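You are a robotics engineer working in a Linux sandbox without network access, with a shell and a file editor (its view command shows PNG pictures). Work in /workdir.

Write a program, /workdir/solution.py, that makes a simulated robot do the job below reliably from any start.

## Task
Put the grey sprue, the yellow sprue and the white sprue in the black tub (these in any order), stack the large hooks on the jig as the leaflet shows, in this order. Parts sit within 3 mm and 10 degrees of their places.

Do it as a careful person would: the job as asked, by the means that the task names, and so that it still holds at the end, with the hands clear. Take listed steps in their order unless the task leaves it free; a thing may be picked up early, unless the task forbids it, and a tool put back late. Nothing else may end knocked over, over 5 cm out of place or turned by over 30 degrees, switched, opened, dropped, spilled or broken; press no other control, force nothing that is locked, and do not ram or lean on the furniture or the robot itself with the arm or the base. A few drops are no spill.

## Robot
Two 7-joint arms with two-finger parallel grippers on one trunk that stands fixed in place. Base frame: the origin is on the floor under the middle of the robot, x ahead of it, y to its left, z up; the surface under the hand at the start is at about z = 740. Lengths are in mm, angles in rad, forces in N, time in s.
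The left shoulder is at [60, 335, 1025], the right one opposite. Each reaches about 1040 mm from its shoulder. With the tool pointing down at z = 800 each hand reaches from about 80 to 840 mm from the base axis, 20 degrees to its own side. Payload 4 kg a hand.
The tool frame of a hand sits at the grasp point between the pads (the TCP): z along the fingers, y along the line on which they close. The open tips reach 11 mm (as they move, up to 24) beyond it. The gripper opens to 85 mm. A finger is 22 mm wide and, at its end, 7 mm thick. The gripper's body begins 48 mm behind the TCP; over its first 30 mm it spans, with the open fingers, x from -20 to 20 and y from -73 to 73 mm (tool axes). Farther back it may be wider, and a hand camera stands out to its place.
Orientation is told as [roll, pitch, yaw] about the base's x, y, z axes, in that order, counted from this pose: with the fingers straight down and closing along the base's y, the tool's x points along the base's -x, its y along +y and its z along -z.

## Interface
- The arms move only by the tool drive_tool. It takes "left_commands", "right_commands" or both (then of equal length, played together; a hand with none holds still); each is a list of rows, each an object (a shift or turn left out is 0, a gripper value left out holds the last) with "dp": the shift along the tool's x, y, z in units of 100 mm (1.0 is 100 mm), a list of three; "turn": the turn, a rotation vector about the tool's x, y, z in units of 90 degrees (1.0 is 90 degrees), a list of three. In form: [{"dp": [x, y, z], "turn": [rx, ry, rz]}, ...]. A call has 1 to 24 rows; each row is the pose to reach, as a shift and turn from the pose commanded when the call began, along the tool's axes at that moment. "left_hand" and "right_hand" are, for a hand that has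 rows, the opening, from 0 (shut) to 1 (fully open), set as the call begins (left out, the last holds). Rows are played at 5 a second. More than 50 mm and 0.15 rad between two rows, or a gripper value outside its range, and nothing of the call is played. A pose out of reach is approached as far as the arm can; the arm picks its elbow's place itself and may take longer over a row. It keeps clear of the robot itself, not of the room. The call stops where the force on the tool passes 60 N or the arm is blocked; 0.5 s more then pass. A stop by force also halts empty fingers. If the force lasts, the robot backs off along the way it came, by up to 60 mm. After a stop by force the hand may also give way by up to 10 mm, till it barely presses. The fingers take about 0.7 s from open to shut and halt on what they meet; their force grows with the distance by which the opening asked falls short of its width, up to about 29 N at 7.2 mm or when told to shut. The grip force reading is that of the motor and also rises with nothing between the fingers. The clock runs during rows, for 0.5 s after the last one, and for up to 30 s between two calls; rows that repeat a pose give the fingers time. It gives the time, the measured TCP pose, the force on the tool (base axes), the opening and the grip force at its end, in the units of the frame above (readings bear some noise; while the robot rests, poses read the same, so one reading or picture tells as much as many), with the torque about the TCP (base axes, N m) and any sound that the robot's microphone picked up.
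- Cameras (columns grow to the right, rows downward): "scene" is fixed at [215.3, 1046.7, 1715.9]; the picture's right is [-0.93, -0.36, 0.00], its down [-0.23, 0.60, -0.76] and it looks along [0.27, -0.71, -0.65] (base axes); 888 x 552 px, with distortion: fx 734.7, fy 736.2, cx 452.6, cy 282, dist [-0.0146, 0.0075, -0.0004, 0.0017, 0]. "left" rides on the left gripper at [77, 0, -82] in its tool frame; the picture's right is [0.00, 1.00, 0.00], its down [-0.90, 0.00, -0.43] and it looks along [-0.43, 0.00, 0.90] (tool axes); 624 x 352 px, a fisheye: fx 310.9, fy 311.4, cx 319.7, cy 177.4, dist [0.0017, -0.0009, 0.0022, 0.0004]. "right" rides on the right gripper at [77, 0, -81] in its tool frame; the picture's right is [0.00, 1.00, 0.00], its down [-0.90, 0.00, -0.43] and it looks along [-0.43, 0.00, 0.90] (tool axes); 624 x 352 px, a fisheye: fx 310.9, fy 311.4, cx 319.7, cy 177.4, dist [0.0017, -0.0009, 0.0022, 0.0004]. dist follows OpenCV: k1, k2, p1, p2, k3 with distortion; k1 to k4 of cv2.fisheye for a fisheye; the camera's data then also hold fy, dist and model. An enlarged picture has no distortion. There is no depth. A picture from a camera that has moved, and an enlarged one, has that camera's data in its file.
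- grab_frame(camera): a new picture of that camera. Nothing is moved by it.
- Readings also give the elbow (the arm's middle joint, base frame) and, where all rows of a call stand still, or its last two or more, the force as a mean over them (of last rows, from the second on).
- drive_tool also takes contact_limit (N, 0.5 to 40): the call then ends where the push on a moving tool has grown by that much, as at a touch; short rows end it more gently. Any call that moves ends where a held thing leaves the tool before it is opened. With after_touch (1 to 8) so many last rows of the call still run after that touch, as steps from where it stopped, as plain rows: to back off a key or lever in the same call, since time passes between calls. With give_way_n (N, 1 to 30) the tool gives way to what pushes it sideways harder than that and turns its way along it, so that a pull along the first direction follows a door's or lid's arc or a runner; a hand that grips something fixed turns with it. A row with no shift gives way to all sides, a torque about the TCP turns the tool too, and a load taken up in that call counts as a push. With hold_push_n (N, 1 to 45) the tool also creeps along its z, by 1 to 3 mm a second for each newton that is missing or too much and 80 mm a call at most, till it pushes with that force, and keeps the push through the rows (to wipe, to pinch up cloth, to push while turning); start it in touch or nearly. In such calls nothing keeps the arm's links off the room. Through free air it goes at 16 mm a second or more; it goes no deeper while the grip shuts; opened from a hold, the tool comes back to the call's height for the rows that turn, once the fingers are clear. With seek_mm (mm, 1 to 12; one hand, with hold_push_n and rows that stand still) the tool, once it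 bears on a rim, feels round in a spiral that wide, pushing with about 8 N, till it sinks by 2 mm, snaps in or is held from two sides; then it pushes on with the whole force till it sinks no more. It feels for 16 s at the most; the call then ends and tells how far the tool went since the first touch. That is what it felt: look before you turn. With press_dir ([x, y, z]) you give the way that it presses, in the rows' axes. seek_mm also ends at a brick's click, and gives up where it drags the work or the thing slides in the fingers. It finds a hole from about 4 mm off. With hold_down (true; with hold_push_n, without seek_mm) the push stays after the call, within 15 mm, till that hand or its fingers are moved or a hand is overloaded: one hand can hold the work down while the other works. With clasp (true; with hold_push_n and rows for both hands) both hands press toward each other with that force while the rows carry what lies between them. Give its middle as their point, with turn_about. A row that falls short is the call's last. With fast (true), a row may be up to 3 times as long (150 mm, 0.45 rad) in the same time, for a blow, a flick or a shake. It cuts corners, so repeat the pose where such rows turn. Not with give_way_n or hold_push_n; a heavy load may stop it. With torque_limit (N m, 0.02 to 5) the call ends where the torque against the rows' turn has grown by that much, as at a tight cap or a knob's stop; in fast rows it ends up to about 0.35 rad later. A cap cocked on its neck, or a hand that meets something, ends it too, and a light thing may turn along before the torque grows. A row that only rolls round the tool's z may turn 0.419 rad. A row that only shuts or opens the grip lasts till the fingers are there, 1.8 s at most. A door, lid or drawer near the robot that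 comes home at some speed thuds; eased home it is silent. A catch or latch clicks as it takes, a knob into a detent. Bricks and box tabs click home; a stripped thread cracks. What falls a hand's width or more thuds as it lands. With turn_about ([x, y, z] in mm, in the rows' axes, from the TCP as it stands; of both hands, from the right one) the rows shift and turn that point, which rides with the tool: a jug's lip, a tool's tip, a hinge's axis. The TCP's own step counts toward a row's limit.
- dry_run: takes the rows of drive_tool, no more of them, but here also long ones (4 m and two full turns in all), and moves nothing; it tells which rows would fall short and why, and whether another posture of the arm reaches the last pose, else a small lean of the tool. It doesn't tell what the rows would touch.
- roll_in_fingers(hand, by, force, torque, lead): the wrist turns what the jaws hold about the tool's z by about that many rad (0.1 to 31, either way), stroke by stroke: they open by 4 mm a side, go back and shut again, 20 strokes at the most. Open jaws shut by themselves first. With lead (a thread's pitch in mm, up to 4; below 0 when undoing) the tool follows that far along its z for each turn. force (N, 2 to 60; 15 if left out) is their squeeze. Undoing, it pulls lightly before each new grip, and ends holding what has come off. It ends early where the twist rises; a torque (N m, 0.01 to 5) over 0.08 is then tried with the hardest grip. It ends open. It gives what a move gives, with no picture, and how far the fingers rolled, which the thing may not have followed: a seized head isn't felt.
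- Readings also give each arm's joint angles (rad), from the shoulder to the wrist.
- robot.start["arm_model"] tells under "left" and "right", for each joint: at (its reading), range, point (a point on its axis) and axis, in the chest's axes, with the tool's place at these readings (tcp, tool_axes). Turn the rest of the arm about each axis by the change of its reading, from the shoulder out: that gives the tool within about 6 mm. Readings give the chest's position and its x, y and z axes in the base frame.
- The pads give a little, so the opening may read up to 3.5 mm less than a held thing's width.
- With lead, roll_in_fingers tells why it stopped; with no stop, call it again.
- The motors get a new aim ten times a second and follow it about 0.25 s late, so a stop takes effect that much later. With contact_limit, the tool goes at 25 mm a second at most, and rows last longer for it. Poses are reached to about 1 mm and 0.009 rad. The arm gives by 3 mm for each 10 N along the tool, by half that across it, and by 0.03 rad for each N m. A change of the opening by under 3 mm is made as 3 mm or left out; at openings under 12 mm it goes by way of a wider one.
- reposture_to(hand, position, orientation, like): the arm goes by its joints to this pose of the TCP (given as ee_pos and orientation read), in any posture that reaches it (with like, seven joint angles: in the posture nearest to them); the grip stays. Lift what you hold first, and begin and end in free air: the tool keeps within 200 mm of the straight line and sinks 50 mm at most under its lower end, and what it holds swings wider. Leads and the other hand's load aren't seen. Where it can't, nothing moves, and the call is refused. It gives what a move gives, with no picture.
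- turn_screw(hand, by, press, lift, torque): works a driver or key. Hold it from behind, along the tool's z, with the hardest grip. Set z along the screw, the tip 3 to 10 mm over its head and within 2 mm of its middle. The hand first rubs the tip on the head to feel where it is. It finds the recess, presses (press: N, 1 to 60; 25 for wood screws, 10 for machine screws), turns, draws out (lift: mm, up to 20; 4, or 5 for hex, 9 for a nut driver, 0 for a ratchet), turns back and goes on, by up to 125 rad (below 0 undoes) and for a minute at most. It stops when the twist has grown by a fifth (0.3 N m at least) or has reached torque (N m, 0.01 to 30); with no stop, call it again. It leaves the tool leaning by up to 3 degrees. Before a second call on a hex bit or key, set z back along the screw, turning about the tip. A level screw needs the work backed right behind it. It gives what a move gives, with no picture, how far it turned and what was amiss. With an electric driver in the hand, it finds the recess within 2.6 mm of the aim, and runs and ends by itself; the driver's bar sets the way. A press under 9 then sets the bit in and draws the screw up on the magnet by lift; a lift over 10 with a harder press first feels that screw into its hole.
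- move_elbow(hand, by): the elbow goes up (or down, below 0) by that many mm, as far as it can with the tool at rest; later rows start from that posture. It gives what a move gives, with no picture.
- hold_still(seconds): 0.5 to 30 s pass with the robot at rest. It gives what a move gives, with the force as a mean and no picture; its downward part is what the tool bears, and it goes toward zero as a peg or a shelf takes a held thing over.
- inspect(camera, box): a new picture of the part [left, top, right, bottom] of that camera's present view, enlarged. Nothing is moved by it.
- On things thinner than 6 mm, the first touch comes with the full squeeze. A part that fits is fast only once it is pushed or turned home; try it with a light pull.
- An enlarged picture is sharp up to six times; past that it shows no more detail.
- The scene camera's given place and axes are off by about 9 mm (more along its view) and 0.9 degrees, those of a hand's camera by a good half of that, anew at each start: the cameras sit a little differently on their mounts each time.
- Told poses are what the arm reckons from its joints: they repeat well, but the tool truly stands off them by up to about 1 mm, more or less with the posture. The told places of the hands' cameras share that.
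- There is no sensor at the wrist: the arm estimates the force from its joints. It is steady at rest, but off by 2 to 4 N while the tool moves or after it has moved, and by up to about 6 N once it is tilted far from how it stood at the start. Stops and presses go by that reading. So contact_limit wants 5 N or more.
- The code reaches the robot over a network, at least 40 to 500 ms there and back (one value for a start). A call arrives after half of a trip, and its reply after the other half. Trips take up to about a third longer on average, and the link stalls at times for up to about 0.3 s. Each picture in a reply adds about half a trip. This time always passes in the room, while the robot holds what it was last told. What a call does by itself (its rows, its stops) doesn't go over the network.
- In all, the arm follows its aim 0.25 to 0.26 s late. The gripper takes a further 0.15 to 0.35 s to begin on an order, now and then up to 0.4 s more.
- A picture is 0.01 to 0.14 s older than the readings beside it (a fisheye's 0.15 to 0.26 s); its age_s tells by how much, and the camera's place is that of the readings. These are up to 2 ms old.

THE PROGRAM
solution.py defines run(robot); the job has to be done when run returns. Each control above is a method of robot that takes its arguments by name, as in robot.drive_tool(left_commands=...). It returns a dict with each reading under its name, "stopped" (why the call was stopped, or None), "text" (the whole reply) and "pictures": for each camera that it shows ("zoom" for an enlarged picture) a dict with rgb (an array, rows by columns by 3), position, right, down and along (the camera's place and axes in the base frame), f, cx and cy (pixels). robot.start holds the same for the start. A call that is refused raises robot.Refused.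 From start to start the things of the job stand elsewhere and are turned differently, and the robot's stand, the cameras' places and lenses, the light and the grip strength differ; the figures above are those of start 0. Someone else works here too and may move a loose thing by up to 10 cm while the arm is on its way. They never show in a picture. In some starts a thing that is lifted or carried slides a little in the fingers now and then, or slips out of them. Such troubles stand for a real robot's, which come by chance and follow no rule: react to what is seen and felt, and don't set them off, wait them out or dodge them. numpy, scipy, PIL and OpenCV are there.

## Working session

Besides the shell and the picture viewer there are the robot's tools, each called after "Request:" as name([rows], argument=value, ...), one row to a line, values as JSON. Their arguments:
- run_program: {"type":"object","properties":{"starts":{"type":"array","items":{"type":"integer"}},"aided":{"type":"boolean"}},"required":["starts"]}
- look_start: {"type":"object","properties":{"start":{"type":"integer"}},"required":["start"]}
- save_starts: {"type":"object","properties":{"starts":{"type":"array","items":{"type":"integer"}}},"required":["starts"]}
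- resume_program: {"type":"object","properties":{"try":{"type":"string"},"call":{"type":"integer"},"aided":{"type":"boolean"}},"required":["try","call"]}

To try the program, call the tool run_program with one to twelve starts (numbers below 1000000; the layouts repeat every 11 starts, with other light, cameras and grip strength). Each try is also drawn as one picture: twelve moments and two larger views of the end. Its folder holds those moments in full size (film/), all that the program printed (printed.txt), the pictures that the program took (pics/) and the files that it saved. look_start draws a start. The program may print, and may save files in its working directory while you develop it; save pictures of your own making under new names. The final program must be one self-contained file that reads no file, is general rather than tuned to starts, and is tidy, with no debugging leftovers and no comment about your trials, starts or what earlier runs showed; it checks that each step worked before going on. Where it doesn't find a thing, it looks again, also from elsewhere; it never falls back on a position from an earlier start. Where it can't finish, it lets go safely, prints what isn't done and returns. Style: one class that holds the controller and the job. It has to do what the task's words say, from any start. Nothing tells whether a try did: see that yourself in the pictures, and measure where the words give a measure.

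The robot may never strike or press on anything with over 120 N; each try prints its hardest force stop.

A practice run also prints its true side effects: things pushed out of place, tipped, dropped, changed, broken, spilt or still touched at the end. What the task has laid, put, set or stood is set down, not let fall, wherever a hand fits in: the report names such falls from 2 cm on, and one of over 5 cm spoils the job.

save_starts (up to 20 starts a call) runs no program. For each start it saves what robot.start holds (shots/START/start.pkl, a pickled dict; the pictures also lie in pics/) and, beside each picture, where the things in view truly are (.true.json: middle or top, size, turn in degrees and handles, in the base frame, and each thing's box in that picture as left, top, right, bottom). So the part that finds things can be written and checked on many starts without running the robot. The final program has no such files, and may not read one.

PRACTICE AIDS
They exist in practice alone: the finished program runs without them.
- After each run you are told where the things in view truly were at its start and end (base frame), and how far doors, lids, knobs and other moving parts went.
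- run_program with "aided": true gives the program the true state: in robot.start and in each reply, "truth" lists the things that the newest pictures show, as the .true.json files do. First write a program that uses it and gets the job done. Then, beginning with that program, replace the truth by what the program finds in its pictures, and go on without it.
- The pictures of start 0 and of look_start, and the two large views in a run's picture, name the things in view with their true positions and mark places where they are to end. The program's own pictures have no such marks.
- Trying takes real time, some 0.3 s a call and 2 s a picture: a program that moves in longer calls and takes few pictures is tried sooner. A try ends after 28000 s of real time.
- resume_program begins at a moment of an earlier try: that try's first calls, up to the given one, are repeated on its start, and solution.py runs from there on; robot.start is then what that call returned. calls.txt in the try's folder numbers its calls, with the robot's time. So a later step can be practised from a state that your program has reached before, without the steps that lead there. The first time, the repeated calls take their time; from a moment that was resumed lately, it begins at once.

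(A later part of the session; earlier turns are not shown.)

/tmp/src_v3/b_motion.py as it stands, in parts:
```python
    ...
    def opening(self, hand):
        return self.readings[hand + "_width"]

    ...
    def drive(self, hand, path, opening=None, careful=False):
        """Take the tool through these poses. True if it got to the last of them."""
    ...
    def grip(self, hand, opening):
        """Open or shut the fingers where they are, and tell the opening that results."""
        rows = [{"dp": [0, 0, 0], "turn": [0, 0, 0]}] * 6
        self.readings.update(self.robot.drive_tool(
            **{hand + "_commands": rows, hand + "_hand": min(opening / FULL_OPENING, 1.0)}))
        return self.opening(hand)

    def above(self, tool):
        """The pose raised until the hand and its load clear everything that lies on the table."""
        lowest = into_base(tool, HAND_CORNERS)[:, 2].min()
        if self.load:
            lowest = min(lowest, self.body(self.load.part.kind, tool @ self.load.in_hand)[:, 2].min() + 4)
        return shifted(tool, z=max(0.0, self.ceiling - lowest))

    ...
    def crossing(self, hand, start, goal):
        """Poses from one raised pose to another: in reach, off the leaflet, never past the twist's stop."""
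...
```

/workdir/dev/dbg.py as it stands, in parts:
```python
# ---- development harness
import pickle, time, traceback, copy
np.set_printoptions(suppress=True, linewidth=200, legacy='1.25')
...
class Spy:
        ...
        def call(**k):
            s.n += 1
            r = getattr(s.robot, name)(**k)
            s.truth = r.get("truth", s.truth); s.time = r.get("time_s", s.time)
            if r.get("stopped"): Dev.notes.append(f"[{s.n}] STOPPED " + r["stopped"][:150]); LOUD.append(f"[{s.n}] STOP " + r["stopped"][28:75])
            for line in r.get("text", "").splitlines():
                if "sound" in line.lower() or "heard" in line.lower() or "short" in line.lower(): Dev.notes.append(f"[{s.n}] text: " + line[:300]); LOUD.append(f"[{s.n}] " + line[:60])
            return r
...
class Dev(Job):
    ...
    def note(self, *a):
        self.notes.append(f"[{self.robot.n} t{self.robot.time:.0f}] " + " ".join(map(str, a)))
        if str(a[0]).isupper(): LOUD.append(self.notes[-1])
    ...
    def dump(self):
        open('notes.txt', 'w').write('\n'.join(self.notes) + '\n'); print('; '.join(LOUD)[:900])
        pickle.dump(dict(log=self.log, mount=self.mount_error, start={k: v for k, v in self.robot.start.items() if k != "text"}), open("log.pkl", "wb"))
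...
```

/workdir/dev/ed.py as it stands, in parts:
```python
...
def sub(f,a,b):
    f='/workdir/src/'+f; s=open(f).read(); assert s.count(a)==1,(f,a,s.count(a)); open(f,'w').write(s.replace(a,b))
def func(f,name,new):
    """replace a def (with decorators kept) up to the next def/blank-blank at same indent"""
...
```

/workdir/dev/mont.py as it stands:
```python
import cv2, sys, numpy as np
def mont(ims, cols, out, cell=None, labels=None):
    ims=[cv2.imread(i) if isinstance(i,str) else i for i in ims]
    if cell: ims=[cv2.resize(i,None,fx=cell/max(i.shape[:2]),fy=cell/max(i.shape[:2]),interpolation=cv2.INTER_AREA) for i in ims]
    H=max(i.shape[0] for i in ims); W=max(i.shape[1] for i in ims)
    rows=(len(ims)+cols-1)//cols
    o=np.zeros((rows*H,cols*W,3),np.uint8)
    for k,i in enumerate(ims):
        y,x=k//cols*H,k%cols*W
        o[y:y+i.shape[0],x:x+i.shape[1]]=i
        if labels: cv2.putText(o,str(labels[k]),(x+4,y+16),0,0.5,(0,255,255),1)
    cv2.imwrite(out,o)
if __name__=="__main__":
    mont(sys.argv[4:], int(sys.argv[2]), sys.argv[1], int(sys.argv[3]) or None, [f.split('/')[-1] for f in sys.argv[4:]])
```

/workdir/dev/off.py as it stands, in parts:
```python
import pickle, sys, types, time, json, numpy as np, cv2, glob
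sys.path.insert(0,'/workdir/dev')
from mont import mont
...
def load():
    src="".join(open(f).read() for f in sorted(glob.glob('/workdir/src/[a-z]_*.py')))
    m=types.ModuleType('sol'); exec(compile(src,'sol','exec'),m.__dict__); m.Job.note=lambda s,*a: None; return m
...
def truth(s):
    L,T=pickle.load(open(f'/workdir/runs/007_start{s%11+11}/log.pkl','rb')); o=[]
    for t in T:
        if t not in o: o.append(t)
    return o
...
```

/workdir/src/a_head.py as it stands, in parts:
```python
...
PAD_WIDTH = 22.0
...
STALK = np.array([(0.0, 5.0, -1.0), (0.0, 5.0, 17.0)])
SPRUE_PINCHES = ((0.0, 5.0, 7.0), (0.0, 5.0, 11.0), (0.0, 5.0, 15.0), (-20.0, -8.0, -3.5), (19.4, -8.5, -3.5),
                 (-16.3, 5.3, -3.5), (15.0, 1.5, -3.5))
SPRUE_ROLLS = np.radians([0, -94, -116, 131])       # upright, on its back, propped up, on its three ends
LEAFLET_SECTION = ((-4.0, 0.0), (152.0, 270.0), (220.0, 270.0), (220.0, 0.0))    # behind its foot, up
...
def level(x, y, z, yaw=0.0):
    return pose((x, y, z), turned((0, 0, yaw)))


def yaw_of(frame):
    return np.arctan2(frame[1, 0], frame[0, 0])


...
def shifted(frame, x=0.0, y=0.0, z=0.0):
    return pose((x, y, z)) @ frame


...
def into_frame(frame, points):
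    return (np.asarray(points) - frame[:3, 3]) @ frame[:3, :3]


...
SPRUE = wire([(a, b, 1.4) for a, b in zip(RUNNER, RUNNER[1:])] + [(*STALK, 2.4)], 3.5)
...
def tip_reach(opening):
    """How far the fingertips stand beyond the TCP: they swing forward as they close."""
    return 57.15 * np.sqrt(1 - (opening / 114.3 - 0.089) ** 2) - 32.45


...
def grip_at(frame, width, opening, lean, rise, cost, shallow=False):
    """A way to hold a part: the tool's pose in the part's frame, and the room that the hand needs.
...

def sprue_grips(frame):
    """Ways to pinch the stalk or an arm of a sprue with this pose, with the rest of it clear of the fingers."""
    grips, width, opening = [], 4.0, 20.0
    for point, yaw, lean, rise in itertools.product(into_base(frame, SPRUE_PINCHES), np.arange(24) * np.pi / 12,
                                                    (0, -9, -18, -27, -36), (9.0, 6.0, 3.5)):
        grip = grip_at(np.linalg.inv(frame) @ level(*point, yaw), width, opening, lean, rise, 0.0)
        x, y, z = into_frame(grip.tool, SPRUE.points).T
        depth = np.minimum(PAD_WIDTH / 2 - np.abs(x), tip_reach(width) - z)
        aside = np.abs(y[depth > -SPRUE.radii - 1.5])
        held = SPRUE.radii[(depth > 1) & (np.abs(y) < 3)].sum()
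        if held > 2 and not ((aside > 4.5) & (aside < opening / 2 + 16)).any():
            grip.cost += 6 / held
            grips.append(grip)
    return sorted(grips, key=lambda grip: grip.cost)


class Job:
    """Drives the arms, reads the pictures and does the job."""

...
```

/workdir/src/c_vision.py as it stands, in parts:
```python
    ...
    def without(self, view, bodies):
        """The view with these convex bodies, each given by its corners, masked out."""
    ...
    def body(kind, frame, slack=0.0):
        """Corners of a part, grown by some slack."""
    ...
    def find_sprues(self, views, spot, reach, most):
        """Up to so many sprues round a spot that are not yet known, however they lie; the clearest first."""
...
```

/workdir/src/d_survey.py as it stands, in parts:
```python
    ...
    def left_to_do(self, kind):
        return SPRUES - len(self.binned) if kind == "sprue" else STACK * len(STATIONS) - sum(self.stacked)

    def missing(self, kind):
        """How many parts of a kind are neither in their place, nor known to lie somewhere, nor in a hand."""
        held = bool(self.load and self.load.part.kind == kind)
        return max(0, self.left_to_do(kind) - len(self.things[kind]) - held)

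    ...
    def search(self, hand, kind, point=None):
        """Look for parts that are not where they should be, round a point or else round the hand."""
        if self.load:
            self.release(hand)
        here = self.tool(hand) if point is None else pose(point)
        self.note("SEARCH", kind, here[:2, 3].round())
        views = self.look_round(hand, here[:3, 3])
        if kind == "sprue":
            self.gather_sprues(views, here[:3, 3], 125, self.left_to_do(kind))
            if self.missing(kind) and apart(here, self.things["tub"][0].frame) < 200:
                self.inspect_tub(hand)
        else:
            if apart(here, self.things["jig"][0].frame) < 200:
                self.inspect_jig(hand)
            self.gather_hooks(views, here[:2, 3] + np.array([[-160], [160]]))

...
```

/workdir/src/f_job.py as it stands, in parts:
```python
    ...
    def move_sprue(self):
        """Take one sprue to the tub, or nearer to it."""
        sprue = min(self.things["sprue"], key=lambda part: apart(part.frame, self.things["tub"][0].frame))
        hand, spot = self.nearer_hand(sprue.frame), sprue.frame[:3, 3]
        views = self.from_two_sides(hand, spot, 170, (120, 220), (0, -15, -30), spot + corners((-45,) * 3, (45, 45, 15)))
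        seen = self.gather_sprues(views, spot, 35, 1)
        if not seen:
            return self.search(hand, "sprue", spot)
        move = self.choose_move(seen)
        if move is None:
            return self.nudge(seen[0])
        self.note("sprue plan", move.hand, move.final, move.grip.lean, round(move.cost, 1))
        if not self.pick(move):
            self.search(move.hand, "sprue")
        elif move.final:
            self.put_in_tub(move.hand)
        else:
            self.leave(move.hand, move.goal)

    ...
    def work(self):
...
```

```bash
cd /workdir/dev && cat > /tmp/r1.py <<'EOF'
import sys; sys.path.insert(0,'/workdir/dev')
from ed import *
sub('a_head.py','''SPRUE_PINCHES = ((0.0, 5.0, 7.0), (0.0, 5.0, 11.0), (0.0, 5.0, 15.0), (-20.0, -8.0, -3.5), (19.4, -8.5, -3.5),
                 (-16.3, 5.3, -3.5), (15.0, 1.5, -3.5))
''','''STALK_PINCH = Record(at=[(0.0, 5.0, height) for height in (7.0, 11.0, 15.0)], width=5.0, opening=20.0)
RUNNER_PINCH = Record(at=(0.0, -4.0, -3.5), width=43.0, opening=56.0)
''')
func('a_head.py','sprue_grips','''
def sprue_grips(frame):
    """Ways to hold a sprue with this pose: across its runner, or by its stalk with the rest clear of the fingers."""
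    def grips(way, points, yaws, cost):
        return [grip_at(np.linalg.inv(frame) @ level(*point, yaw), way.width, way.opening, lean, rise, cost)
                for point in into_base(frame, points) for yaw in yaws
                for lean in (0, -9, -18, -27, -36) for rise in (11.0, 8.0, 6.0, 4.0)]

    def clean(grip):
        x, y, z = into_frame(grip.tool, SPRUE.points).T
        depth = np.minimum(PAD_WIDTH / 2 - np.abs(x), tip_reach(grip.width) - z)
        aside = np.abs(y[depth > -SPRUE.radii - 1.5])
        return not ((aside > 4.0) & (aside < grip.opening / 2 + 16)).any()

    options = grips(RUNNER_PINCH, [RUNNER_PINCH.at], yaw_of(frame) + np.radians([-90, 90]), 0.5)
    options += filter(clean, grips(STALK_PINCH, STALK_PINCH.at, np.radians(np.arange(0, 360, 15)), 0.5))
    return sorted(options, key=lambda grip: grip.cost)
''')
func('d_survey.py','gather_sprues','''
    def gather_sprues(self, views, spot, reach):
        """List anew the sprues that lie round a spot, outside the tub."""
        self.things["sprue"] = [s for s in self.things["sprue"] if np.abs(s.frame[:2, 3] - spot[:2]).max() > reach]
        views = [self.without(view, [self.body("tub", self.things["tub"][0].frame)]) for view in views]
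        found = self.find_sprues(views, spot, reach, max(1, self.missing("sprue")))
        self.things["sprue"] += found
        return found
''')
sub('d_survey.py','125, self.left_to_do(kind))','125)')
sub('f_job.py','self.gather_sprues(views, spot, 35, 1)','self.gather_sprues(views, spot, 35)[:1]')
sub('f_job.py','self.note("sprue plan", move.hand, move.final,','self.note("sprue plan", move.hand, move.final, move.grip.width,')
EOF
python3 /tmp/r1.py; cat > x6.py <<'EOF'

P_SPRUE, P_HOOK, MOST = 0.5, 0.4, 9
def inject(job):
    rng = np.random.default_rng(int(abs(job.robot.start["left_ee_pos"][0] * 10 + job.lens["left"]["f"] * 1000)) + SEED)
    carry = job.carry; job.drops = 0
    def dropping(hand, frame):
        kind = job.load.part.kind
        import sys
        if job.drops >= MOST or sys._getframe(1).f_code.co_name == "leave" or rng.random() > (P_SPRUE if kind == "sprue" else P_HOOK):
            return carry(hand, frame)
        job.drops += 1
        start, goal = job.above(job.aim[hand]), job.above(frame @ np.linalg.inv(job.load.in_hand))
        path = job.crossing(hand, start, goal)
        k = int(min(len(path), max(0, rng.uniform(0.2 if kind == "sprue" else 0.45, 1.15) * len(path))))
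        if k: job.drive(hand, path[:k])
        width = job.opening(hand)
        job.drive(hand, path[k:k + 3] or [shifted(job.aim[hand], *rng.normal(0, 8, 2))], width + 10)
        job.grip(hand, 0)
        job.note("DROP", kind, k, len(path))
        return False
    job.carry = dropping
SEED = 0
def main(job):
    inject(job)
    job.work()
EOF
sed -i "s/print('; '.join(LOUD)\[:900\])/print('; '.join(re.sub(r' t\\\\d+\\\\]|SEARCH .*|[][]', '', x) for x in LOUD if 'SEARCH' not in x)[:900])/; s/^import pickle, time, traceback, copy/import pickle, time, traceback, copy, re/" dbg.py; grep -n "LOUD if" dbg.py; cd ..; dev/build.sh x6
```

```text
36:        open('notes.txt', 'w').write('\n'.join(self.notes) + '\n'); print('; '.join(re.sub(r' t\d+\]|SEARCH .*|[][]', '', x) for x in LOUD if 'SEARCH' not in x)[:900])
built
```

Request:
run_program(starts=[35,37,39,40], aided=true)

```text
start 35: the program ran to its end; ended at 1914 s after 688 calls; force stops 0; side effects: none; picture: runs/021_start35/film.png
truly, at the start (base frame, mm): grey sprue middle [707.0, 97.0, 751.0], turned 63.0 degrees; black tub top [797.0, -91.0, 744.0], turned -91.0 degrees; yellow sprue middle [448.0, 159.0, 751.0], turned 72.0 degrees; white sprue middle [707.0, 285.0, 751.0], turned -91.0 degrees; counting jig middle [605.0, 165.0, 762.0], turned -90.0 degrees; large hook middle [486.0, 540.0, 753.0], turned -97.0 degrees; large hook middle [487.0, 454.0, 753.0], turned -159.0 degrees; large hook middle [490.0, 381.0, 753.0], turned 110.0 degrees; large hook middle [592.0, 387.0, 753.0], turned -83.0 degrees; large hook middle [566.0, 475.0, 753.0], turned 97.0 degrees; large hook middle [518.0, -48.0, 753.0], turned -9.0 degrees; large hook middle [523.0, -130.0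, 753.0], turned -1.0 degrees; large hook middle [530.0, -214.0, 753.0], turned -18.0 degrees; large hook middle [592.0, -55.0, 753.0], turned 162.0 degrees; large hook middle [607.0, -123.0, 753.0], turned 12.0 degrees; cooling board middle [561.0, -135.0, 746.0], turned -86.0 degrees
truly, at the end (base frame, mm): grey sprue middle [796.0, -137.0, 755.0], turned 3.0 degrees; black tub top [797.0, -91.0, 744.0], turned -91.0 degrees; yellow sprue middle [781.0, -90.0, 755.0], turned 119.0 degrees; white sprue middle [795.0, -48.0, 755.0], turned -159.0 degrees; counting jig middle [604.0, 166.0, 762.0], turned -90.0 degrees; large hook middle [605.0, 208.0, 758.0], turned -90.0 degrees; large hook middle [604.0, 208.0, 764.0], turned -90.0 degrees; large hook middle [605.0, 116.0, 764.0], turned -90.0 degrees; large hook middle [605.0, 208.0, 755.0], turned -90.0 degrees; large hook middle [604.0, 117.0, 755.0], turned -89.0 degrees; large hook middle [606.0, 118.0, 761.0], turned -90.0 degrees; large hook middle [605.0, 207.0, 767.0], turned -90.0 degrees; large hook middle [605.0, 209.0, 761.0], turned -91.0 degrees; large hook middle [606.0, 117.0, 767.0], turned -90.0 degrees; large hook middle [605.0, 118.0, 758.0], turned -88.0 degrees; cooling board middle [531.0, 467.0, 746.0], turned -83.0 degrees
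cpu 800 calls 688 time 1913.6
101 DROP sprue 5 10; 139 DROP hook 5 5; 159 DROP hook 1 1; 196 DROP hook 12 22; 217 DROP hook 19 24; 236 STOP : the held thing left the tool; the commanded p; 248 COUNT 1 0 0.7650818910370035; 274 DROP hook 6 15; 295 DROP hook 7 11; 315 DROP hook 8 12; 337 DROP hook 13 14; 348 COUNT 1 1 1.9686742224436007; 422 STOP : the held thing left the tool; the commanded p; 525 SURVEY; 615 SURVEY; 672 STOP ): the force on the tool changed by as much as ; 688 END 3 5, 5

start 37: the program ran to its end; ended at 1409 s after 583 calls; force stops 0; side effects: none; picture: runs/021_start37/film.png
truly, at the start (base frame, mm): grey sprue middle [546.0, 138.0, 751.0], turned -29.0 degrees; black tub top [837.0, -50.0, 744.0], turned -124.0 degrees; yellow sprue middle [493.0, 31.0, 751.0], turned -126.0 degrees; white sprue middle [706.0, 370.0, 751.0], turned -158.0 degrees; counting jig middle [651.0, 105.0, 762.0], turned 104.0 degrees; large hook middle [487.0, 456.0, 753.0], turned -121.0 degrees; large hook middle [454.0, 377.0, 753.0], turned 177.0 degrees; large hook middle [426.0, 310.0, 753.0], turned 86.0 degrees; large hook middle [522.0, 274.0, 753.0], turned -107.0 degrees; large hook middle [534.0, 365.0, 753.0], turned 73.0 degrees; large hook middle [515.0, -59.0, 753.0], turned -14.0 degrees; large hook middle [513.0, -141.0, 753.0], turned -7.0 degrees; large hook middle [513.0, -226.0, 753.0], turned -23.0 degrees; large hook middle [589.0, -73.0, 753.0], turned 157.0 degrees; large hook middle [597.0, -142.0, 753.0], turned 6.0 degrees; cooling board middle [551.0, -149.0, 746.0], turned -91.0 degrees
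truly, at the end (base frame, mm): grey sprue middle [816.0, -86.0, 755.0], turned 31.0 degrees; yellow sprue middle [823.0, -35.0, 755.0], turned 143.0 degrees; white sprue middle [853.0, -59.0, 757.0], turned 177.0 degrees; counting jig middle [651.0, 105.0, 762.0], turned 104.0 degrees; large hook middle [639.0, 150.0, 755.0], turned 103.0 degrees; large hook middle [639.0, 153.0, 767.0], turned 104.0 degrees; large hook middle [660.0, 63.0, 767.0], turned 103.0 degrees; large hook middle [660.0, 63.0, 764.0], turned 104.0 degrees; large hook middle [660.0, 64.0, 755.0], turned 103.0 degrees; large hook middle [639.0, 150.0, 758.0], turned 103.0 degrees; large hook middle [661.0, 66.0, 761.0], turned 102.0 degrees; large hook middle [639.0, 151.0, 761.0], turned 103.0 degrees; large hook middle [661.0, 64.0, 758.0], turned 102.0 degrees; large hook middle [639.0, 151.0, 764.0], turned 102.0 degrees; cooling board middle [499.0, 372.0, 746.0], turned -107.0 degrees
cpu 338 calls 583 time 1408.6
99 DROP sprue 3 11; 117 DROP sprue 4 6; 152 DROP hook 21 21; 170 LEAVE hook 490.  30. 771. 74.0; 194 DROP hook 5 9; 267 DROP hook 13 16; 323 STOP : the held thing left the tool; the commanded p; 326 DROP hook 5 10; 347 DROP hook 7 14; 380 STOP : the force on the tool changed by as much as w; 384 PICK FAILED -0.2; 400 STOP : the held thing left the tool; the commanded p; 419 STOP ): the force on the tool changed by as much as ; 423 PICK FAILED 0.6; 442 STOP : the held thing left the tool; the commanded p; 479 LEAVE hook 507. -53. 754. 0.0; 507 LEAVE hook 507. -53. 754. 0.0; 537 LEAVE hook 505. -54. 754. 180.0; 548 LEAVE hook 490.  30. 771. 74.0; 549 STOP ): the held thing left the tool; the commanded ; 565 STOP : the force on the tool changed by as much as w; 571 DROP hook 4 5;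 582 COUNT 1 4 5.006576346849502; 583 END 3 5, 5

start 39: the program ran to its end; ended at 848 s after 355 calls; force stops 0; side effects: none; picture: runs/021_start39/film.png
truly, at the start (base frame, mm): grey sprue middle [596.0, 79.0, 751.0], turned -148.0 degrees; black tub top [748.0, -209.0, 744.0], turned -91.0 degrees; yellow sprue middle [583.0, 142.0, 751.0], turned -126.0 degrees; white sprue middle [694.0, 90.0, 751.0], turned -4.0 degrees; counting jig middle [401.0, 188.0, 762.0], turned -92.0 degrees; large hook middle [581.0, 444.0, 753.0], turned -119.0 degrees; large hook middle [551.0, 363.0, 753.0], turned 179.0 degrees; large hook middle [526.0, 295.0, 753.0], turned 88.0 degrees; large hook middle [623.0, 262.0, 753.0], turned -105.0 degrees; large hook middle [631.0, 354.0, 753.0], turned 75.0 degrees; large hook middle [535.0, -9.0, 753.0], turned -20.0 degrees; large hook middle [524.0, -91.0, 753.0], turned -12.0 degrees; large hook middle [516.0, -175.0, 753.0], turned -29.0 degrees; large hook middle [607.0, -30.0, 753.0], turned 152.0 degrees; large hook middle [608.0, -100.0, 753.0], turned 1.0 degrees; cooling board middle [596.0, 360.0, 746.0], turned -105.0 degrees
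truly, at the end (base frame, mm): grey sprue middle [728.0, -205.0, 755.0], turned -147.0 degrees; black tub top [748.0, -209.0, 744.0], turned -91.0 degrees; yellow sprue middle [747.0, -164.0, 755.0], turned -129.0 degrees; white sprue middle [748.0, -253.0, 755.0], turned -2.0 degrees; counting jig middle [401.0, 188.0, 762.0], turned -92.0 degrees; large hook middle [399.0, 141.0, 758.0], turned -93.0 degrees; large hook middle [399.0, 140.0, 767.0], turned -93.0 degrees; large hook middle [402.0, 231.0, 758.0], turned -93.0 degrees; large hook middle [403.0, 231.0, 755.0], turned -93.0 degrees; large hook middle [399.0, 141.0, 755.0], turned -93.0 degrees; large hook middle [403.0, 232.0, 761.0], turned -91.0 degrees; large hook middle [404.0, 232.0, 767.0], turned -92.0 degrees; large hook middle [403.0, 230.0, 764.0], turned -93.0 degrees; large hook middle [398.0, 140.0, 761.0], turned -93.0 degrees; large hook middle [398.0, 140.0, 764.0], turned -92.0 degrees; cooling board middle [596.0, 360.0, 746.0], turned -105.0 degrees
cpu 106 calls 355 time 848.1
175 SLID 0.71 0.9 -1.7 -0.4 -2.6 -0.5 -3.9 -0.2 53.3; 194 DROP hook 5 11; 214 DROP hook 8 10; 252 SLID 0.65 0.78 -2.8  0.1 -0.6 -0.2 -2.8  0.  38.5; 272 DROP hook 9 11; 355 END 3 5, 5

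start 40: the program ran to its end; ended at 1916 s after 643 calls; force stops 0; side effects: none; picture: runs/021_start40/film.png
truly, at the start (base frame, mm): grey sprue middle [671.0, 362.0, 751.0], turned -69.0 degrees; black tub top [697.0, -136.0, 744.0], turned 117.0 degrees; yellow sprue middle [520.0, -63.0, 751.0], turned 41.0 degrees; white sprue middle [722.0, 31.0, 751.0], turned 20.0 degrees; counting jig middle [449.0, 66.0, 762.0], turned -173.0 degrees; large hook middle [463.0, 358.0, 753.0], turned -113.0 degrees; large hook middle [441.0, 274.0, 753.0], turned -175.0 degrees; large hook middle [424.0, 204.0, 753.0], turned 95.0 degrees; large hook middle [524.0, 182.0, 753.0], turned -99.0 degrees; large hook middle [522.0, 275.0, 753.0], turned 82.0 degrees; large hook middle [414.0, -188.0, 753.0], turned 2.0 degrees; large hook middle [434.0, -267.0, 753.0], turned 10.0 degrees; large hook middle [458.0, -349.0, 753.0], turned -7.0 degrees; large hook middle [488.0, -181.0, 753.0], turned 173.0 degrees; large hook middle [515.0, -245.0, 753.0], turned 23.0 degrees; cooling board middle [487.0, 276.0, 746.0], turned -99.0 degrees
truly, at the end (base frame, mm): grey sprue middle [721.0, -126.0, 755.0], turned -85.0 degrees; black tub top [697.0, -136.0, 744.0], turned 117.0 degrees; yellow sprue middle [718.0, -177.0, 755.0], turned 41.0 degrees; white sprue middle [679.0, -103.0, 755.0], turned 50.0 degrees; counting jig middle [449.0, 66.0, 762.0], turned -173.0 degrees; large hook middle [492.0, 71.0, 767.0], turned -173.0 degrees; large hook middle [557.0, 96.0, 750.0], turned -45.0 degrees; large hook middle [497.0, 59.0, 758.0], turned -178.0 degrees; large hook middle [490.0, 70.0, 755.0], turned -173.0 degrees; large hook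 middle [403.0, 60.0, 755.0], turned -174.0 degrees; large hook middle [492.0, 71.0, 764.0], turned -173.0 degrees; large hook middle [401.0, 60.0, 764.0], turned -175.0 degrees; large hook middle [401.0, 60.0, 761.0], turned -174.0 degrees; large hook middle [491.0, 72.0, 761.0], turned -174.0 degrees; large hook middle [401.0, 59.0, 758.0], turned -173.0 degrees; cooling board middle [487.0, 276.0, 746.0], turned -99.0 degrees
Stopped early: the jig cannot be made out
Not done: 1 sprue(s) not seen in the tub.
Not done: 2 hook(s) not seen on the jig.
cpu 596 calls 643 time 1915.9
98 DROP sprue 5 13; 124 SURVEY; 232 SURVEY; 386 DROP hook 12 13; 397 COUNT 0 1 None; 406 DROP hook 4 9; 417 COUNT 0 1 None; 426 DROP hook 3 5; 437 COUNT 0 1 None; 446 PICK FAILED 0.0; 456 COUNT 0 1 None; 464 SLID 0.44 0.53 -0.1 -0.5  0.1 -4.2  0.2 -1.  28.0; 464 LEAVE hook 518. 244. 754. 0.0; 479 DROP hook 14 14; 490 COUNT 0 1 None; 508 COUNT 0 2 None; 519 STOP : the force on the tool changed by as much as w; 527 COUNT 0 2 3.877738505692839; 589 STOP : the force on the tool changed by as much as w; 600 left hand out of reach, approached as far as the arm can: ro; 601 left hand out of reach, approached as far as the arm can: ro; 602 left hand out of reach, approached as far as the arm can: ro; 605 NOT SEEN jig 1 0; 610 left hand out of reach, approached as far as the arm can: ro; 611 left hand out of reach, approached as far as the arm can: ro; 612 left hand out of reach, approached as fa
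```

```bash
cd /workdir; grep -vE "stock|calibrated|plate|entry" runs/021_start40/notes.txt | awk -F'[][ ]' '($2>=95 && $2<=135)' | cut -c1-140; echo ...; grep -vE "stock|calibrated|plate|entry|seen" runs/021_start40/notes.txt | awk -F'[][ ]' '($2>=384 && $2<=420) || ($2>=585 && $2<=603)' | cut -c1-200
```

```text
[98 t242] DROP sprue 5 13
[100 t246] SEARCH sprue [680.  58.]
[104 t253] sprue seen 2 (0.87, 0.83, array([685., 150., 750.]), 89.0)
[108 t268] sprue seen 2 (0.93, 0.85, array([684., 150., 749.]), 96.0)
[108 t268] sprue plan right True 43.0 -18 2.1
[113 t286] picked right short 0.3 width 44.5 of 43.0 err [ 0.81 -0.23  0.7 ]
[116 t290] tub 0.56 0.93 [ 0.  -0.3  0.2]
[118 t295] set down short 0.7
[124 t304] sprue seen 2 (1.09, 0.91, array([ 676., -101.,  751.]), 11.0)
[124 t304] sprue seen 2 (1.07, 0.9, array([ 716., -176.,  747.]), 12.0)
[124 t304] sprue seen 2 (0.29, 0.48, array([ 715., -127.,  749.]), 98.0)
[124 t304] in tub [[ 41.   1.]
[124 t304] SURVEY
...
[386 t1256] DROP hook 12 13
[388 t1260] SEARCH hook [494.  70.]
[397 t1281] stack 0 0.4 0.87
[397 t1281] COUNT 0 1 None
[397 t1281] stack 1 0.62 0.86
[397 t1281] fallen 40 (array([489. , 146.9, 777.9]), 28.0, 0.29, 0.29)
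[397 t1281] fallen 40 (array([495.3,  58.5, 756.5]), 2.0, 0.2, 1.0)
[399 t1296] hook [462.6 357.8 752.5] moved [-0.7 -0.  -0.2] tilt 0.4 0.91 0.91
[399 t1296] plan left True 53.3 0 False 0.3
[402 t1302] picked left short -0.1 width 53.2 of 53.3 err [-0.03 -0.53  0.2 ]
[406 t1310] DROP hook 4 9
[408 t1314] SEARCH hook [487. 134.]
[417 t1334] stack 0 0.39 0.87
[417 t1334] COUNT 0 1 None
[417 t1334] stack 1 0.62 0.86
[417 t1334] fallen 40 (array([504.1, 139.5, 766.1]), 168.0, 0.22, 0.22)
[417 t1334] fallen 40 (array([495.1,  58.6, 758.4]), 3.0, 0.22, 1.0)
[419 t1353] hook [441.1 273.6 753.2] moved [-0.2 -0.5  0.4] tilt 0.7 0.99 0.99
[419 t1353] plan left True 38.7 -6 False 1.6
[585 t1784] hook [480.3 195.  745.9] moved [ 0.4 -0.6  0.5] tilt 0.1 0.89 0.89
[585 t1784] plan left True 38.7 -30 True 17.5
[589] STOPPED stopped in row 3 (left hand): the force on the tool changed by as much as was asked; the commanded pose now lies on the row's line, as far along as th
[591 t1802] picked left short -0.88 width 38.4 of 38.7 err [1.25 0.7  0.02]
[594 t1806] held 0.63 0.74 [-0.1 -1.2 -0.5] [-0.2  2.1  3.2] 38.4
[597 t1811] threaded; off [-0.33 -0.16  0.03] [1.3, 1.9, -1.0]
[600] text: left hand out of reach, approached as far as the arm can: row 8 (row 8: joint 1 at its end (1 is at the shoulder); short by 12.0 mm and 0.14 rad)
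[601] text: left hand out of reach, approached as far as the arm can: row 1 (row 1: joint 1 at its end (1 is at the shoulder); short by 6.0 mm and 0.087 rad)
[602] text: left hand out of reach, approached as far as the arm can: row 2 (row 2: joint 1 at its end (1 is at the shoulder); short by 0.0 mm and 0.052 rad)
```

```bash
cd /workdir && cat dev/t7.py; cat > dev/h1.py <<'EOF'
# h1.py run call...: true poses of hooks that are neither on their rails nor seated, and of sprues
from off import *
r=sys.argv[1]; D=pickle.load(open(f'/workdir/runs/{r}/log.pkl','rb')); L=D['log']
first=[t for t in truth(int(r.split('start')[1])) if 'hook' in t['name']]
for c in map(int,sys.argv[2:]):
    l=[l for l in L if l['call']>=c][0]; jig=[t for t in l['truth'] if 'jig' in t['name']]
    o=[]
    for t in l['truth']:
        if 'hook' in t['name'] and not any(np.linalg.norm(np.subtract(t['centre'],f['centre']))<2 for f in first):
            if jig:
                a=np.radians(jig[0]['yaw']); d=np.subtract(t['centre'],jig[0]['centre']); x,y=d[0]*np.cos(a)+d[1]*np.sin(a),d[1]*np.cos(a)-d[0]*np.sin(a)
                dy=(t['yaw']-jig[0]['yaw']+180)%360-180
                if min(abs(x+42.7),abs(x-47.3))<3 and abs(y)<3 and abs(dy)<8 and t['tilt']<3: continue
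                o.append(f"H{np.round(t['centre']).astype(int).tolist()} jig({x:.0f},{y:.0f}) yaw{dy:.0f} tilt{t['tilt']}")
            else: o.append(f"H{np.round(t['centre']).astype(int).tolist()} tilt{t['tilt']}")
        if 'sprue' in t['name'] and len(l['binned'])<3: o.append(f"{t['name'][:2]}{np.round(t['centre']).astype(int).tolist()} tilt{t['tilt']}")
    print(l['call'],l['tag'],l['stacked'],'; '.join(o))
EOF
cd dev; python3 h1.py 021_start40 110 123 397 417 437 490 508 527 600
```

```text
from off import *
# usage: t7.py cell folder:call,call ...
m=load(); ims=[];labs=[]
for a in sys.argv[3:]:
    f,c=a.split(':'); j,L=run_of(m,'/workdir/runs/'+f)
    for n in map(int,c.split(',')):
        l=min(L,key=lambda l:abs(l['call']-n)); ims.append(l['file']); labs.append(f"{f[4:]} {l['call']} {l['tag']}")
mont(ims,int(sys.argv[1]),'/tmp/a.png',int(sys.argv[2]),labs)
116 put_in_tub [0, 0] gr[721, -127, 805] tilt94; ye[718, -176, 755] tilt0; wh[679, -103, 755] tilt0
124 from_two_sides [0, 0] gr[721, -126, 755] tilt94; ye[718, -177, 755] tilt0; wh[679, -103, 755] tilt0
397 from_two_sides [1, 1] gr[721, -126, 755] tilt94; ye[718, -177, 755] tilt0; wh[679, -103, 755] tilt0; H[496, 59, 758] jig(-46,13) yaw-6 tilt0
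417 from_two_sides [1, 1] gr[721, -126, 755] tilt94; ye[718, -177, 755] tilt0; wh[679, -103, 755] tilt0; H[480, 196, 745] jig(-47,-125) yaw25 tilt0; H[496, 59, 758] jig(-46,13) yaw-6 tilt0
437 from_two_sides [1, 1] gr[721, -126, 755] tilt94; ye[718, -177, 755] tilt0; wh[679, -103, 755] tilt0; H[480, 196, 745] jig(-47,-125) yaw25 tilt0; H[493, 115, 753] jig(-50,-43) yaw14 tilt27; H[496, 59, 758] jig(-46,13) yaw-6 tilt0
490 from_two_sides [1, 1] gr[721, -126, 755] tilt94; ye[718, -177, 755] tilt0; wh[679, -103, 755] tilt0; H[480, 196, 745] jig(-47,-125) yaw25 tilt0; H[557, 96, 750] jig(-111,-17) yaw128 tilt160; H[496, 58, 758] jig(-46,14) yaw-5 tilt0
508 from_two_sides [1, 1] gr[721, -126, 755] tilt94; ye[718, -177, 755] tilt0; wh[679, -103, 755] tilt0; H[480, 196, 745] jig(-47,-125) yaw25 tilt0; H[557, 96, 750] jig(-111,-17) yaw128 tilt160; H[496, 58, 758] jig(-46,14) yaw-5 tilt0
527 from_two_sides [1, 1] gr[721, -126, 755] tilt94; ye[718, -177, 755] tilt0; wh[679, -103, 755] tilt0; H[480, 196, 745] jig(-47,-125) yaw25 tilt0; H[557, 96, 750] jig(-111,-17) yaw128 tilt160; H[497, 59, 758] jig(-47,13) yaw-5 tilt0
605 from_two_sides [4, 4] gr[721, -126, 755] tilt94; ye[718, -177, 755] tilt0; wh[679, -103, 755] tilt0; H[557, 96, 750] jig(-111,-17) yaw128 tilt160; H[497, 59, 758] jig(-47,13) yaw-5 tilt0
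```

```bash
cd /workdir/dev; python3 h1.py 021_start35 150 170 207 228 248 285 306 326 348 432 520 610 660| sed 's/from_two_sides//'; grep -E "fallen|SURVEY|STOP|plan" ../runs/021_start35/notes.txt | awk -F'[][ ]' '($2>=230 && $2<=250) || ($2>=415 && $2<=440) || ($2>=515)' | cut -c1-100 | sed 's/array//; s/ t[0-9]*\]/]/' | uniq | head -40
```

```text
150  [0, 0] H[589, 224, 755] jig(-59,-16) yaw1 tilt0
170  [0, 0] H[606, 223, 755] jig(-58,1) yaw-55 tilt0
207  [1, 0] H[550, 219, 751] jig(-53,-54) yaw-60 tilt22
228  [1, 0] H[544, 219, 750] jig(-53,-60) yaw-58 tilt18; H[582, 177, 757] jig(-11,-22) yaw-17 tilt6
248  [1, 0] H[544, 219, 750] jig(-53,-60) yaw-58 tilt18
285  [2, 1] H[544, 219, 750] jig(-53,-60) yaw-58 tilt18; H[598, 28, 741] jig(138,-6) yaw-50 tilt0
306  [2, 1] H[544, 219, 750] jig(-53,-60) yaw-58 tilt18; H[580, 57, 748] jig(109,-24) yaw-6 tilt22; H[598, 28, 741] jig(138,-6) yaw-50 tilt0
326  [2, 1] H[544, 219, 750] jig(-53,-60) yaw-58 tilt18; H[580, 56, 748] jig(110,-24) yaw-3 tilt21; H[599, 27, 744] jig(139,-5) yaw13 tilt0; H[598, 28, 741] jig(138,-6) yaw-50 tilt0
348  [2, 1] H[544, 219, 750] jig(-53,-60) yaw-58 tilt18; H[580, 56, 748] jig(110,-24) yaw-3 tilt21; H[599, 27, 744] jig(139,-5) yaw13 tilt0; H[598, 28, 741] jig(138,-6) yaw-50 tilt0
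434  [4, 3] H[596, 149, 761] jig(17,-8) yaw-10 tilt16; H[599, 27, 744] jig(139,-5) yaw13 tilt0; H[598, 28, 741] jig(138,-6) yaw-50 tilt0
520  [4, 4] H[599, 27, 744] jig(139,-5) yaw13 tilt0; H[598, 28, 741] jig(138,-6) yaw-50 tilt0
610  [4, 4] H[599, 27, 744] jig(139,-5) yaw13 tilt0; H[598, 28, 741] jig(138,-6) yaw-50 tilt0
664  [4, 4] H[598, 28, 741] jig(138,-6) yaw-50 tilt0
[230] plan left True 53.3 12 False 4.1
[236] STOPPED stopped in row 5 (left hand): the held thing left the tool; the commanded pose is now 
[250] plan left True 53.3 0 False 0.3
[415] fallen 40 (([599.4,  29.1, 743. ]), 9.0, 0.45, 0.5)
[415] fallen 40 (([598.4,  28.1, 741.4]), 2.0, 0.57, 0.57)
[417] plan left True 53.3 -6 False 3.8
[422] STOPPED stopped in row 9 (left hand): the held thing left the tool; the commanded pose is now 
[434] fallen 40 (([599.3,  28.6, 743.1]), 9.0, 0.43, 0.5)
[434] fallen 40 (([598. ,  28.6, 740.7]), 4.0, 0.64, 0.67)
[434] fallen 40 (([588.1,  29.2, 788.1]), 42.0, 0.19, 0.42)
[437] plan left True 53.3 -12 False 2.0
[525] fallen 40 (([599.3,  28.7, 743. ]), 8.0, 0.43, 0.5)
[525] fallen 40 (([598.3,  28.3, 741. ]), 1.0, 0.6, 0.6)
[525] SURVEY
[551] fallen 32 (([599.2,  28.7, 743.3]), 8.0, 0.42, 0.5)
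[551] fallen 160 (([598.2,  28.8, 740.8]), 3.0, 0.4, 0.54)
[560] fallen 40 (([599.3,  28.6, 743. ]), 7.0, 0.41, 0.48)
[560] fallen 40 (([596.9,  64.9, 771.1]), 88.0, 0.42, 0.6)
[566] fallen 40 (([ 349.9, -437. ,  779.6]), 86.0, 0.35, 0.35)
[577] fallen 40 (([599.4,  28.7, 743.1]), 8.0, 0.42, 0.5)
[577] fallen 40 (([598. ,  29.2, 741. ]), 1.0, 0.65, 0.65)
[577] fallen 40 (([607.8,  13.5, 778.9]), 70.0, 0.24, 0.47)
[589] fallen 40 (([599.3,  29.1, 743.1]), 9.0, 0.44, 0.51)
[589] fallen 40 (([598.1,  29.3, 741.1]), 1.0, 0.66, 0.66)
[589] fallen 40 (([599.4,  13.4, 767.9]), 134.0, 0.23, 0.44)
[602] fallen 40 (([609.8,  53.4, 763.3]), 125.0, 0.13, 0.25)
[602] fallen 40 (([626.9,   9. , 755.8]), 137.0, 0.24, 0.27)
[615] fallen 40 (([599.2,  28.5, 742.9]), 7.0, 0.42, 0.5)
[615] fallen 40 (([598.6,  28.6, 740.9]), 1.0, 0.58, 0.58)
[615] SURVEY
[638] fallen 40 (([599.4,  29. , 743.3]), 8.0, 0.42, 0.49)
[638] fallen 160 (([598.3,  28.5, 740.6]), 4.0, 0.59, 0.67)
[638] fallen 160 (([ 793.7, -447.1,  781.2]), 60.0, 0.29, 0.29)
[650] fallen 40 (([599.7,  27.8, 744.6]), 1.0, 0.52, 0.71)
[650] fallen 40 (([610.4,  52. , 761.8]), 126.0, 0.14, 0.27)
[650] fallen 40 (([593.6,   5.9, 785.4]), 63.0, 0.22, 0.26)
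[652] plan right True 53.3 -30 False 4.2
[670] plan right True 38.7 0 True 8.5
[672] STOPPED stopped in row 2 (right hand): the force on the tool changed by as much as was asked; 
```

```bash
cd /workdir/dev; python3 h1.py 021_start37 163 205 278 337 358 377 395 412 435 453 530 560 | sed 's/from_two_sides//'; grep -E "picked|STOP|plan|\] hook" ../runs/021_start37/notes.txt | awk -F'[][ ]' '($2>=315 && $2<=326) || ($2>=372 && $2<=445) || ($2>=530 && $2<=552)' | cut -c1-100 | sed 's/array//; s/ t[0-9]*\]/]/; s/err.*//; s/stopped in //' | head -40
```

```text
163  [0, 0] H[664, 20, 755] jig(-86,8) yaw173 tilt180
205  [0, 0] H[571, 124, 741] jig(38,73) yaw86 tilt0; H[482, 44, 741] jig(-18,179) yaw24 tilt0
278  [2, 1] H[571, 124, 741] jig(38,73) yaw86 tilt0; H[482, 44, 741] jig(-18,179) yaw24 tilt0; H[619, 122, 757] jig(24,27) yaw-25 tilt6
337  [3, 2] H[513, 305, 753] jig(227,86) yaw51 tilt180; H[571, 124, 741] jig(38,73) yaw86 tilt0; H[482, 44, 741] jig(-18,179) yaw24 tilt0
358  [3, 2] H[513, 305, 753] jig(227,86) yaw51 tilt180; H[571, 124, 741] jig(38,73) yaw86 tilt0; H[482, 44, 741] jig(-18,179) yaw24 tilt0; H[607, 34, 750] jig(-58,60) yaw-37 tilt18
377 move_hook [3, 3] H[513, 305, 753] jig(227,86) yaw51 tilt180; H[571, 124, 741] jig(38,73) yaw86 tilt0; H[482, 44, 741] jig(-18,179) yaw24 tilt0; H[607, 34, 750] jig(-58,60) yaw-37 tilt18
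396 move_hook [3, 3] H[513, 305, 753] jig(227,86) yaw51 tilt180; H[571, 124, 741] jig(38,73) yaw86 tilt0; H[482, 44, 741] jig(-18,179) yaw24 tilt0; H[606, 37, 750] jig(-55,60) yaw-41 tilt18
412  [3, 3] H[513, 305, 753] jig(227,86) yaw51 tilt180; H[581, 130, 741] jig(41,62) yaw94 tilt0; H[482, 44, 741] jig(-18,179) yaw24 tilt0; H[606, 37, 750] jig(-55,60) yaw-41 tilt18
437 move_hook [3, 3] H[513, 305, 753] jig(227,86) yaw51 tilt180; H[581, 130, 741] jig(41,62) yaw94 tilt0; H[482, 44, 741] jig(-18,179) yaw24 tilt0; H[606, 42, 750] jig(-50,59) yaw-48 tilt19
454  [3, 3] H[513, 305, 753] jig(227,86) yaw51 tilt180; H[581, 130, 741] jig(41,62) yaw94 tilt0; H[542, 41, 741] jig(-36,121) yaw39 tilt0; H[606, 42, 750] jig(-50,59) yaw-48 tilt19
530  [4, 4] H[513, 305, 753] jig(227,86) yaw51 tilt180
561  [5, 4] H[537, 58, 741] jig(-18,122) yaw35 tilt0
[318] hook [452.6 376.6 753.9] moved [ 0.4 -0.9 -0.5] tilt 0.4 0.89 0.89
[318] plan left True 38.7 0 False 0.8
[321] picked left short 0.04 width 38.4 of 38.7 
[323] STOPPED row 6 (left hand): the held thing left the tool; the commanded pose is now 
[377] hook [605.8  33.3 750.4] moved [-0.1 -0.2  0.5] tilt 17.7 0.93 0.93
[377] plan left True 28.1 0 True 8.6
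[380] STOPPED row 3 (left hand): the force on the tool changed by as much as was asked; t
[382] picked left short -0.16 width 0.0 of 28.1 
[396] hook [570.6 123.9 742. ] moved [0.1 0.3 0.7] tilt 0.5 0.83 0.83
[396] plan left True 53.3 0 True 7.1
[399] picked left short -4.26 width 53.2 of 53.3 
[400] STOPPED row 4 (left hand): the held thing left the tool; the commanded pose is now 
[415] hook [604.6  36.3 749.9] moved [-0.6 -0.2  0.1] tilt 17.1 0.91 0.92
[415] plan right True 28.1 0 True 9.8
[419] STOPPED row 2 (right hand): the force on the tool changed by as much as was asked; 
[421] picked right short 0.57 width 0.0 of 28.1 
[437] hook [481.3  44.1 741.7] moved [-0.6 -0.6  0.1] tilt 0.6 0.84 0.84
[437] plan left True 53.3 0 True 7.1
[440] picked left short -3.85 width 53.2 of 53.3 
[442] STOPPED row 3 (left hand): the held thing left the tool; the commanded pose is now 
[532] hook [512.1 304.9 753.6] moved [0.1 0.3 0.3] tilt 179.7 0.92 0.92
[532] plan left False 28.1 30 False 44.5
[536] picked left short -0.4 width 28.0 of 28.1 
[544] hook [504.5 -54.  753.2] moved [-0.8 -0.2 -0.3] tilt 179.1 0.94 0.94
[544] plan left False 18.5 -54 True 35.8
[547] picked left short -1.48 width 15.6 of 18.5 
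[549] STOPPED row 22 (left hand): the held thing left the tool; the commanded pose is now
```

```bash
cd /workdir/dev; cat > h2.py <<'EOF'
# h2.py glob: outcome of every hook pick that is not an ordinary one
import sys,glob,re
for f in sorted(sum((glob.glob(f'/workdir/runs/{g}/notes.txt') for g in sys.argv[1:]),[])):
    L=open(f).read().split('\n'); hook=''
    for k,l in enumerate(L):
        if '] hook [' in l: z=float(re.findall(r'[-\d.]+',l.split('hook')[1])[2]); tilt=float(l.split('tilt ')[1].split()[0])
        if '] plan ' in l:
            p=l.split('plan ')[1].split()
            if p[4]=='True' or abs(z-753.5)>1.5 or 2<tilt<178:
                R=L[k+1:k+7]; pk=next((x for x in R if 'picked' in x or 'PICK F' in x),''); i=R.index(pk) if pk else 0
                nx=R[i+1]; out='FAIL' if 'PICK F' in pk or 'PICK F' in nx else 'LOST'+nx.split('row')[1][:3] if 'left the tool' in nx else 'drop' if 'DROP' in nx else nx.split('] ')[1][:62]
                print(f.split('/')[-2][-2:],l.split()[0][1:],f'z{z:.0f} t{tilt:.0f}',p[2],'lean',p[3],'sh' if p[4]=='True' else '','stop' if i else '',' '.join(pk.split('short ')[-1].split()[:3]),'->',out)
EOF
python3 h2.py '019*' '021*' | sed 's/  */ /g'
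```

```text
25 384 z741 t179 18.5 lean -54 sh -1.46 width 15.6 -> LEAVE hook [490. 0. 771.
25 399 z742 t1 53.3 lean 0 sh -4.78 width 53.2 -> LEAVE hook [ 534. -152. 754.
35 152 z756 t1 53.3 lean -12 sh -3.47 width 53.2 -> drop
35 172 z756 t1 53.3 lean 0 sh -3.13 width 53.2 -> held 0.75 0.91 [0.5 0.4 0.4
35 230 z757 t6 53.3 lean 12 -0.39 width 53.2 -> LOST 5 
35 369 z749 t21 53.3 lean -30 0.05 width 53.2 -> held 0.75 0.91 [-0.1 0.1 0.1
35 417 z751 t18 53.3 lean -6 0.16 width 53.2 -> LOST 9 
35 437 z761 t16 53.3 lean -12 -0.18 width 53.2 -> held 0.63 0.76 [ 0.2 -0.3 0.4
35 652 z745 t1 53.3 lean -30 -0.44 width 53.2 -> held 0.69 0.81 [ 0.6 1.2 -0.1
35 670 z742 t0 38.7 lean 0 sh stop -1.28 width 38.4 -> held 0.71 0.86 [-0.8 0.2 0.5
37 166 z756 t179 18.5 lean -54 sh -1.37 width 16.0 -> LEAVE hook [490. 30. 771.
37 281 z758 t6 53.3 lean -6 -0.04 width 53.2 -> held 0.69 0.83 [-0.3 -0.2 0.5
37 377 z750 t18 28.1 lean 0 sh stop -0.16 width 0.0 -> FAIL
37 396 z742 t0 53.3 lean 0 sh -4.26 width 53.2 -> LOST 4 
37 415 z750 t17 28.1 lean 0 sh stop 0.57 width 0.0 -> FAIL
37 437 z742 t1 53.3 lean 0 sh -3.85 width 53.2 -> LOST 3 
37 457 z742 t0 28.1 lean 0 sh -2.26 width 28.0 -> held 0.63 0.73 [-0. 0.7 0.5
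37 475 z750 t18 18.5 lean 0 sh -2.53 width 20.4 -> LEAVE hook [507. -53. 754.
37 503 z742 t1 18.5 lean 0 sh -2.0 width 20.0 -> LEAVE hook [507. -53. 754.
37 544 z753 t179 18.5 lean -54 sh -1.48 width 15.6 -> LEAVE hook [490. 30. 771.
37 563 z742 t1 53.3 lean 0 sh stop -2.07 width 53.2 -> drop
39 228 z756 t0 53.3 lean 0 sh -3.69 width 53.6 -> held 0.72 0.87 [-0.9 -1.4 0.6
39 285 z760 t15 53.3 lean 12 -0.15 width 53.3 -> held 0.61 0.74 [-0.4 0.1 0.8
39 321 z748 t22 53.3 lean -18 0.59 width 53.3 -> held 0.73 0.89 [0. 0.7 0.1
40 439 z754 t28 28.1 lean -30 0.04 width 5.3 -> FAIL
40 458 z753 t26 28.1 lean -30 -0.3 width 28.0 -> SLID 0.44 0.53 [-0.1 -0.5 0.1
40 585 z746 t0 38.7 lean -30 sh stop -0.88 width 38.4 -> held 0.63 0.74 [-0.1 -1.2 -0.5
```

```bash
cd /workdir && cat > solution.py <<'EOF'
import numpy as np
def run(robot):
    hand = "left"
    def show(tag, r): print(tag, r[hand + "_joint angles"], r[hand + "_elbow"], r[hand + "_ee_pos"], r[hand + "_orientation"], r.get("stopped"))
    show("start", robot.start)
    r = robot.move_elbow(hand=hand, by=300); show("elbow", r); print(r["text"][:300])
    r = robot.move_elbow(hand=hand, by=300); show("elbow", r)
EOF
python3 -c "
import pickle,numpy as np
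s=pickle.load(open('/workdir/shots/7/start.pkl','rb'))
for h in ('left','right'): print(np.round(s['arm_model'][h]['range'],2).tolist(), s[h+'_joint angles'])
print(np.round(s['arm_model']['left']['point'][:2]),np.round(s['arm_model']['left']['axis'][:2],2))
"
```

```text
[[-3.05, 3.05], [-2.2, 2.2], [-3.05, 3.05], [0.03, 2.53], [-3.05, 3.05], [-2.04, 2.04], [-3.05, 3.05]] [0.07, 0.323, -0.557, 1.443, 0.171, 1.424, 2.513]
[[-3.05, 3.05], [-2.2, 2.2], [-3.05, 3.05], [0.03, 2.53], [-3.05, 3.05], [-2.04, 2.04], [-3.05, 3.05]] [-0.314, 0.536, -0.96, 1.422, 0.436, 1.408, 2.492]
[[  60.  330. -128.]
 [  60.  335.    0.]] [[ 0.    0.   -1.  ]
 [ 0.07  1.    0.  ]]
```

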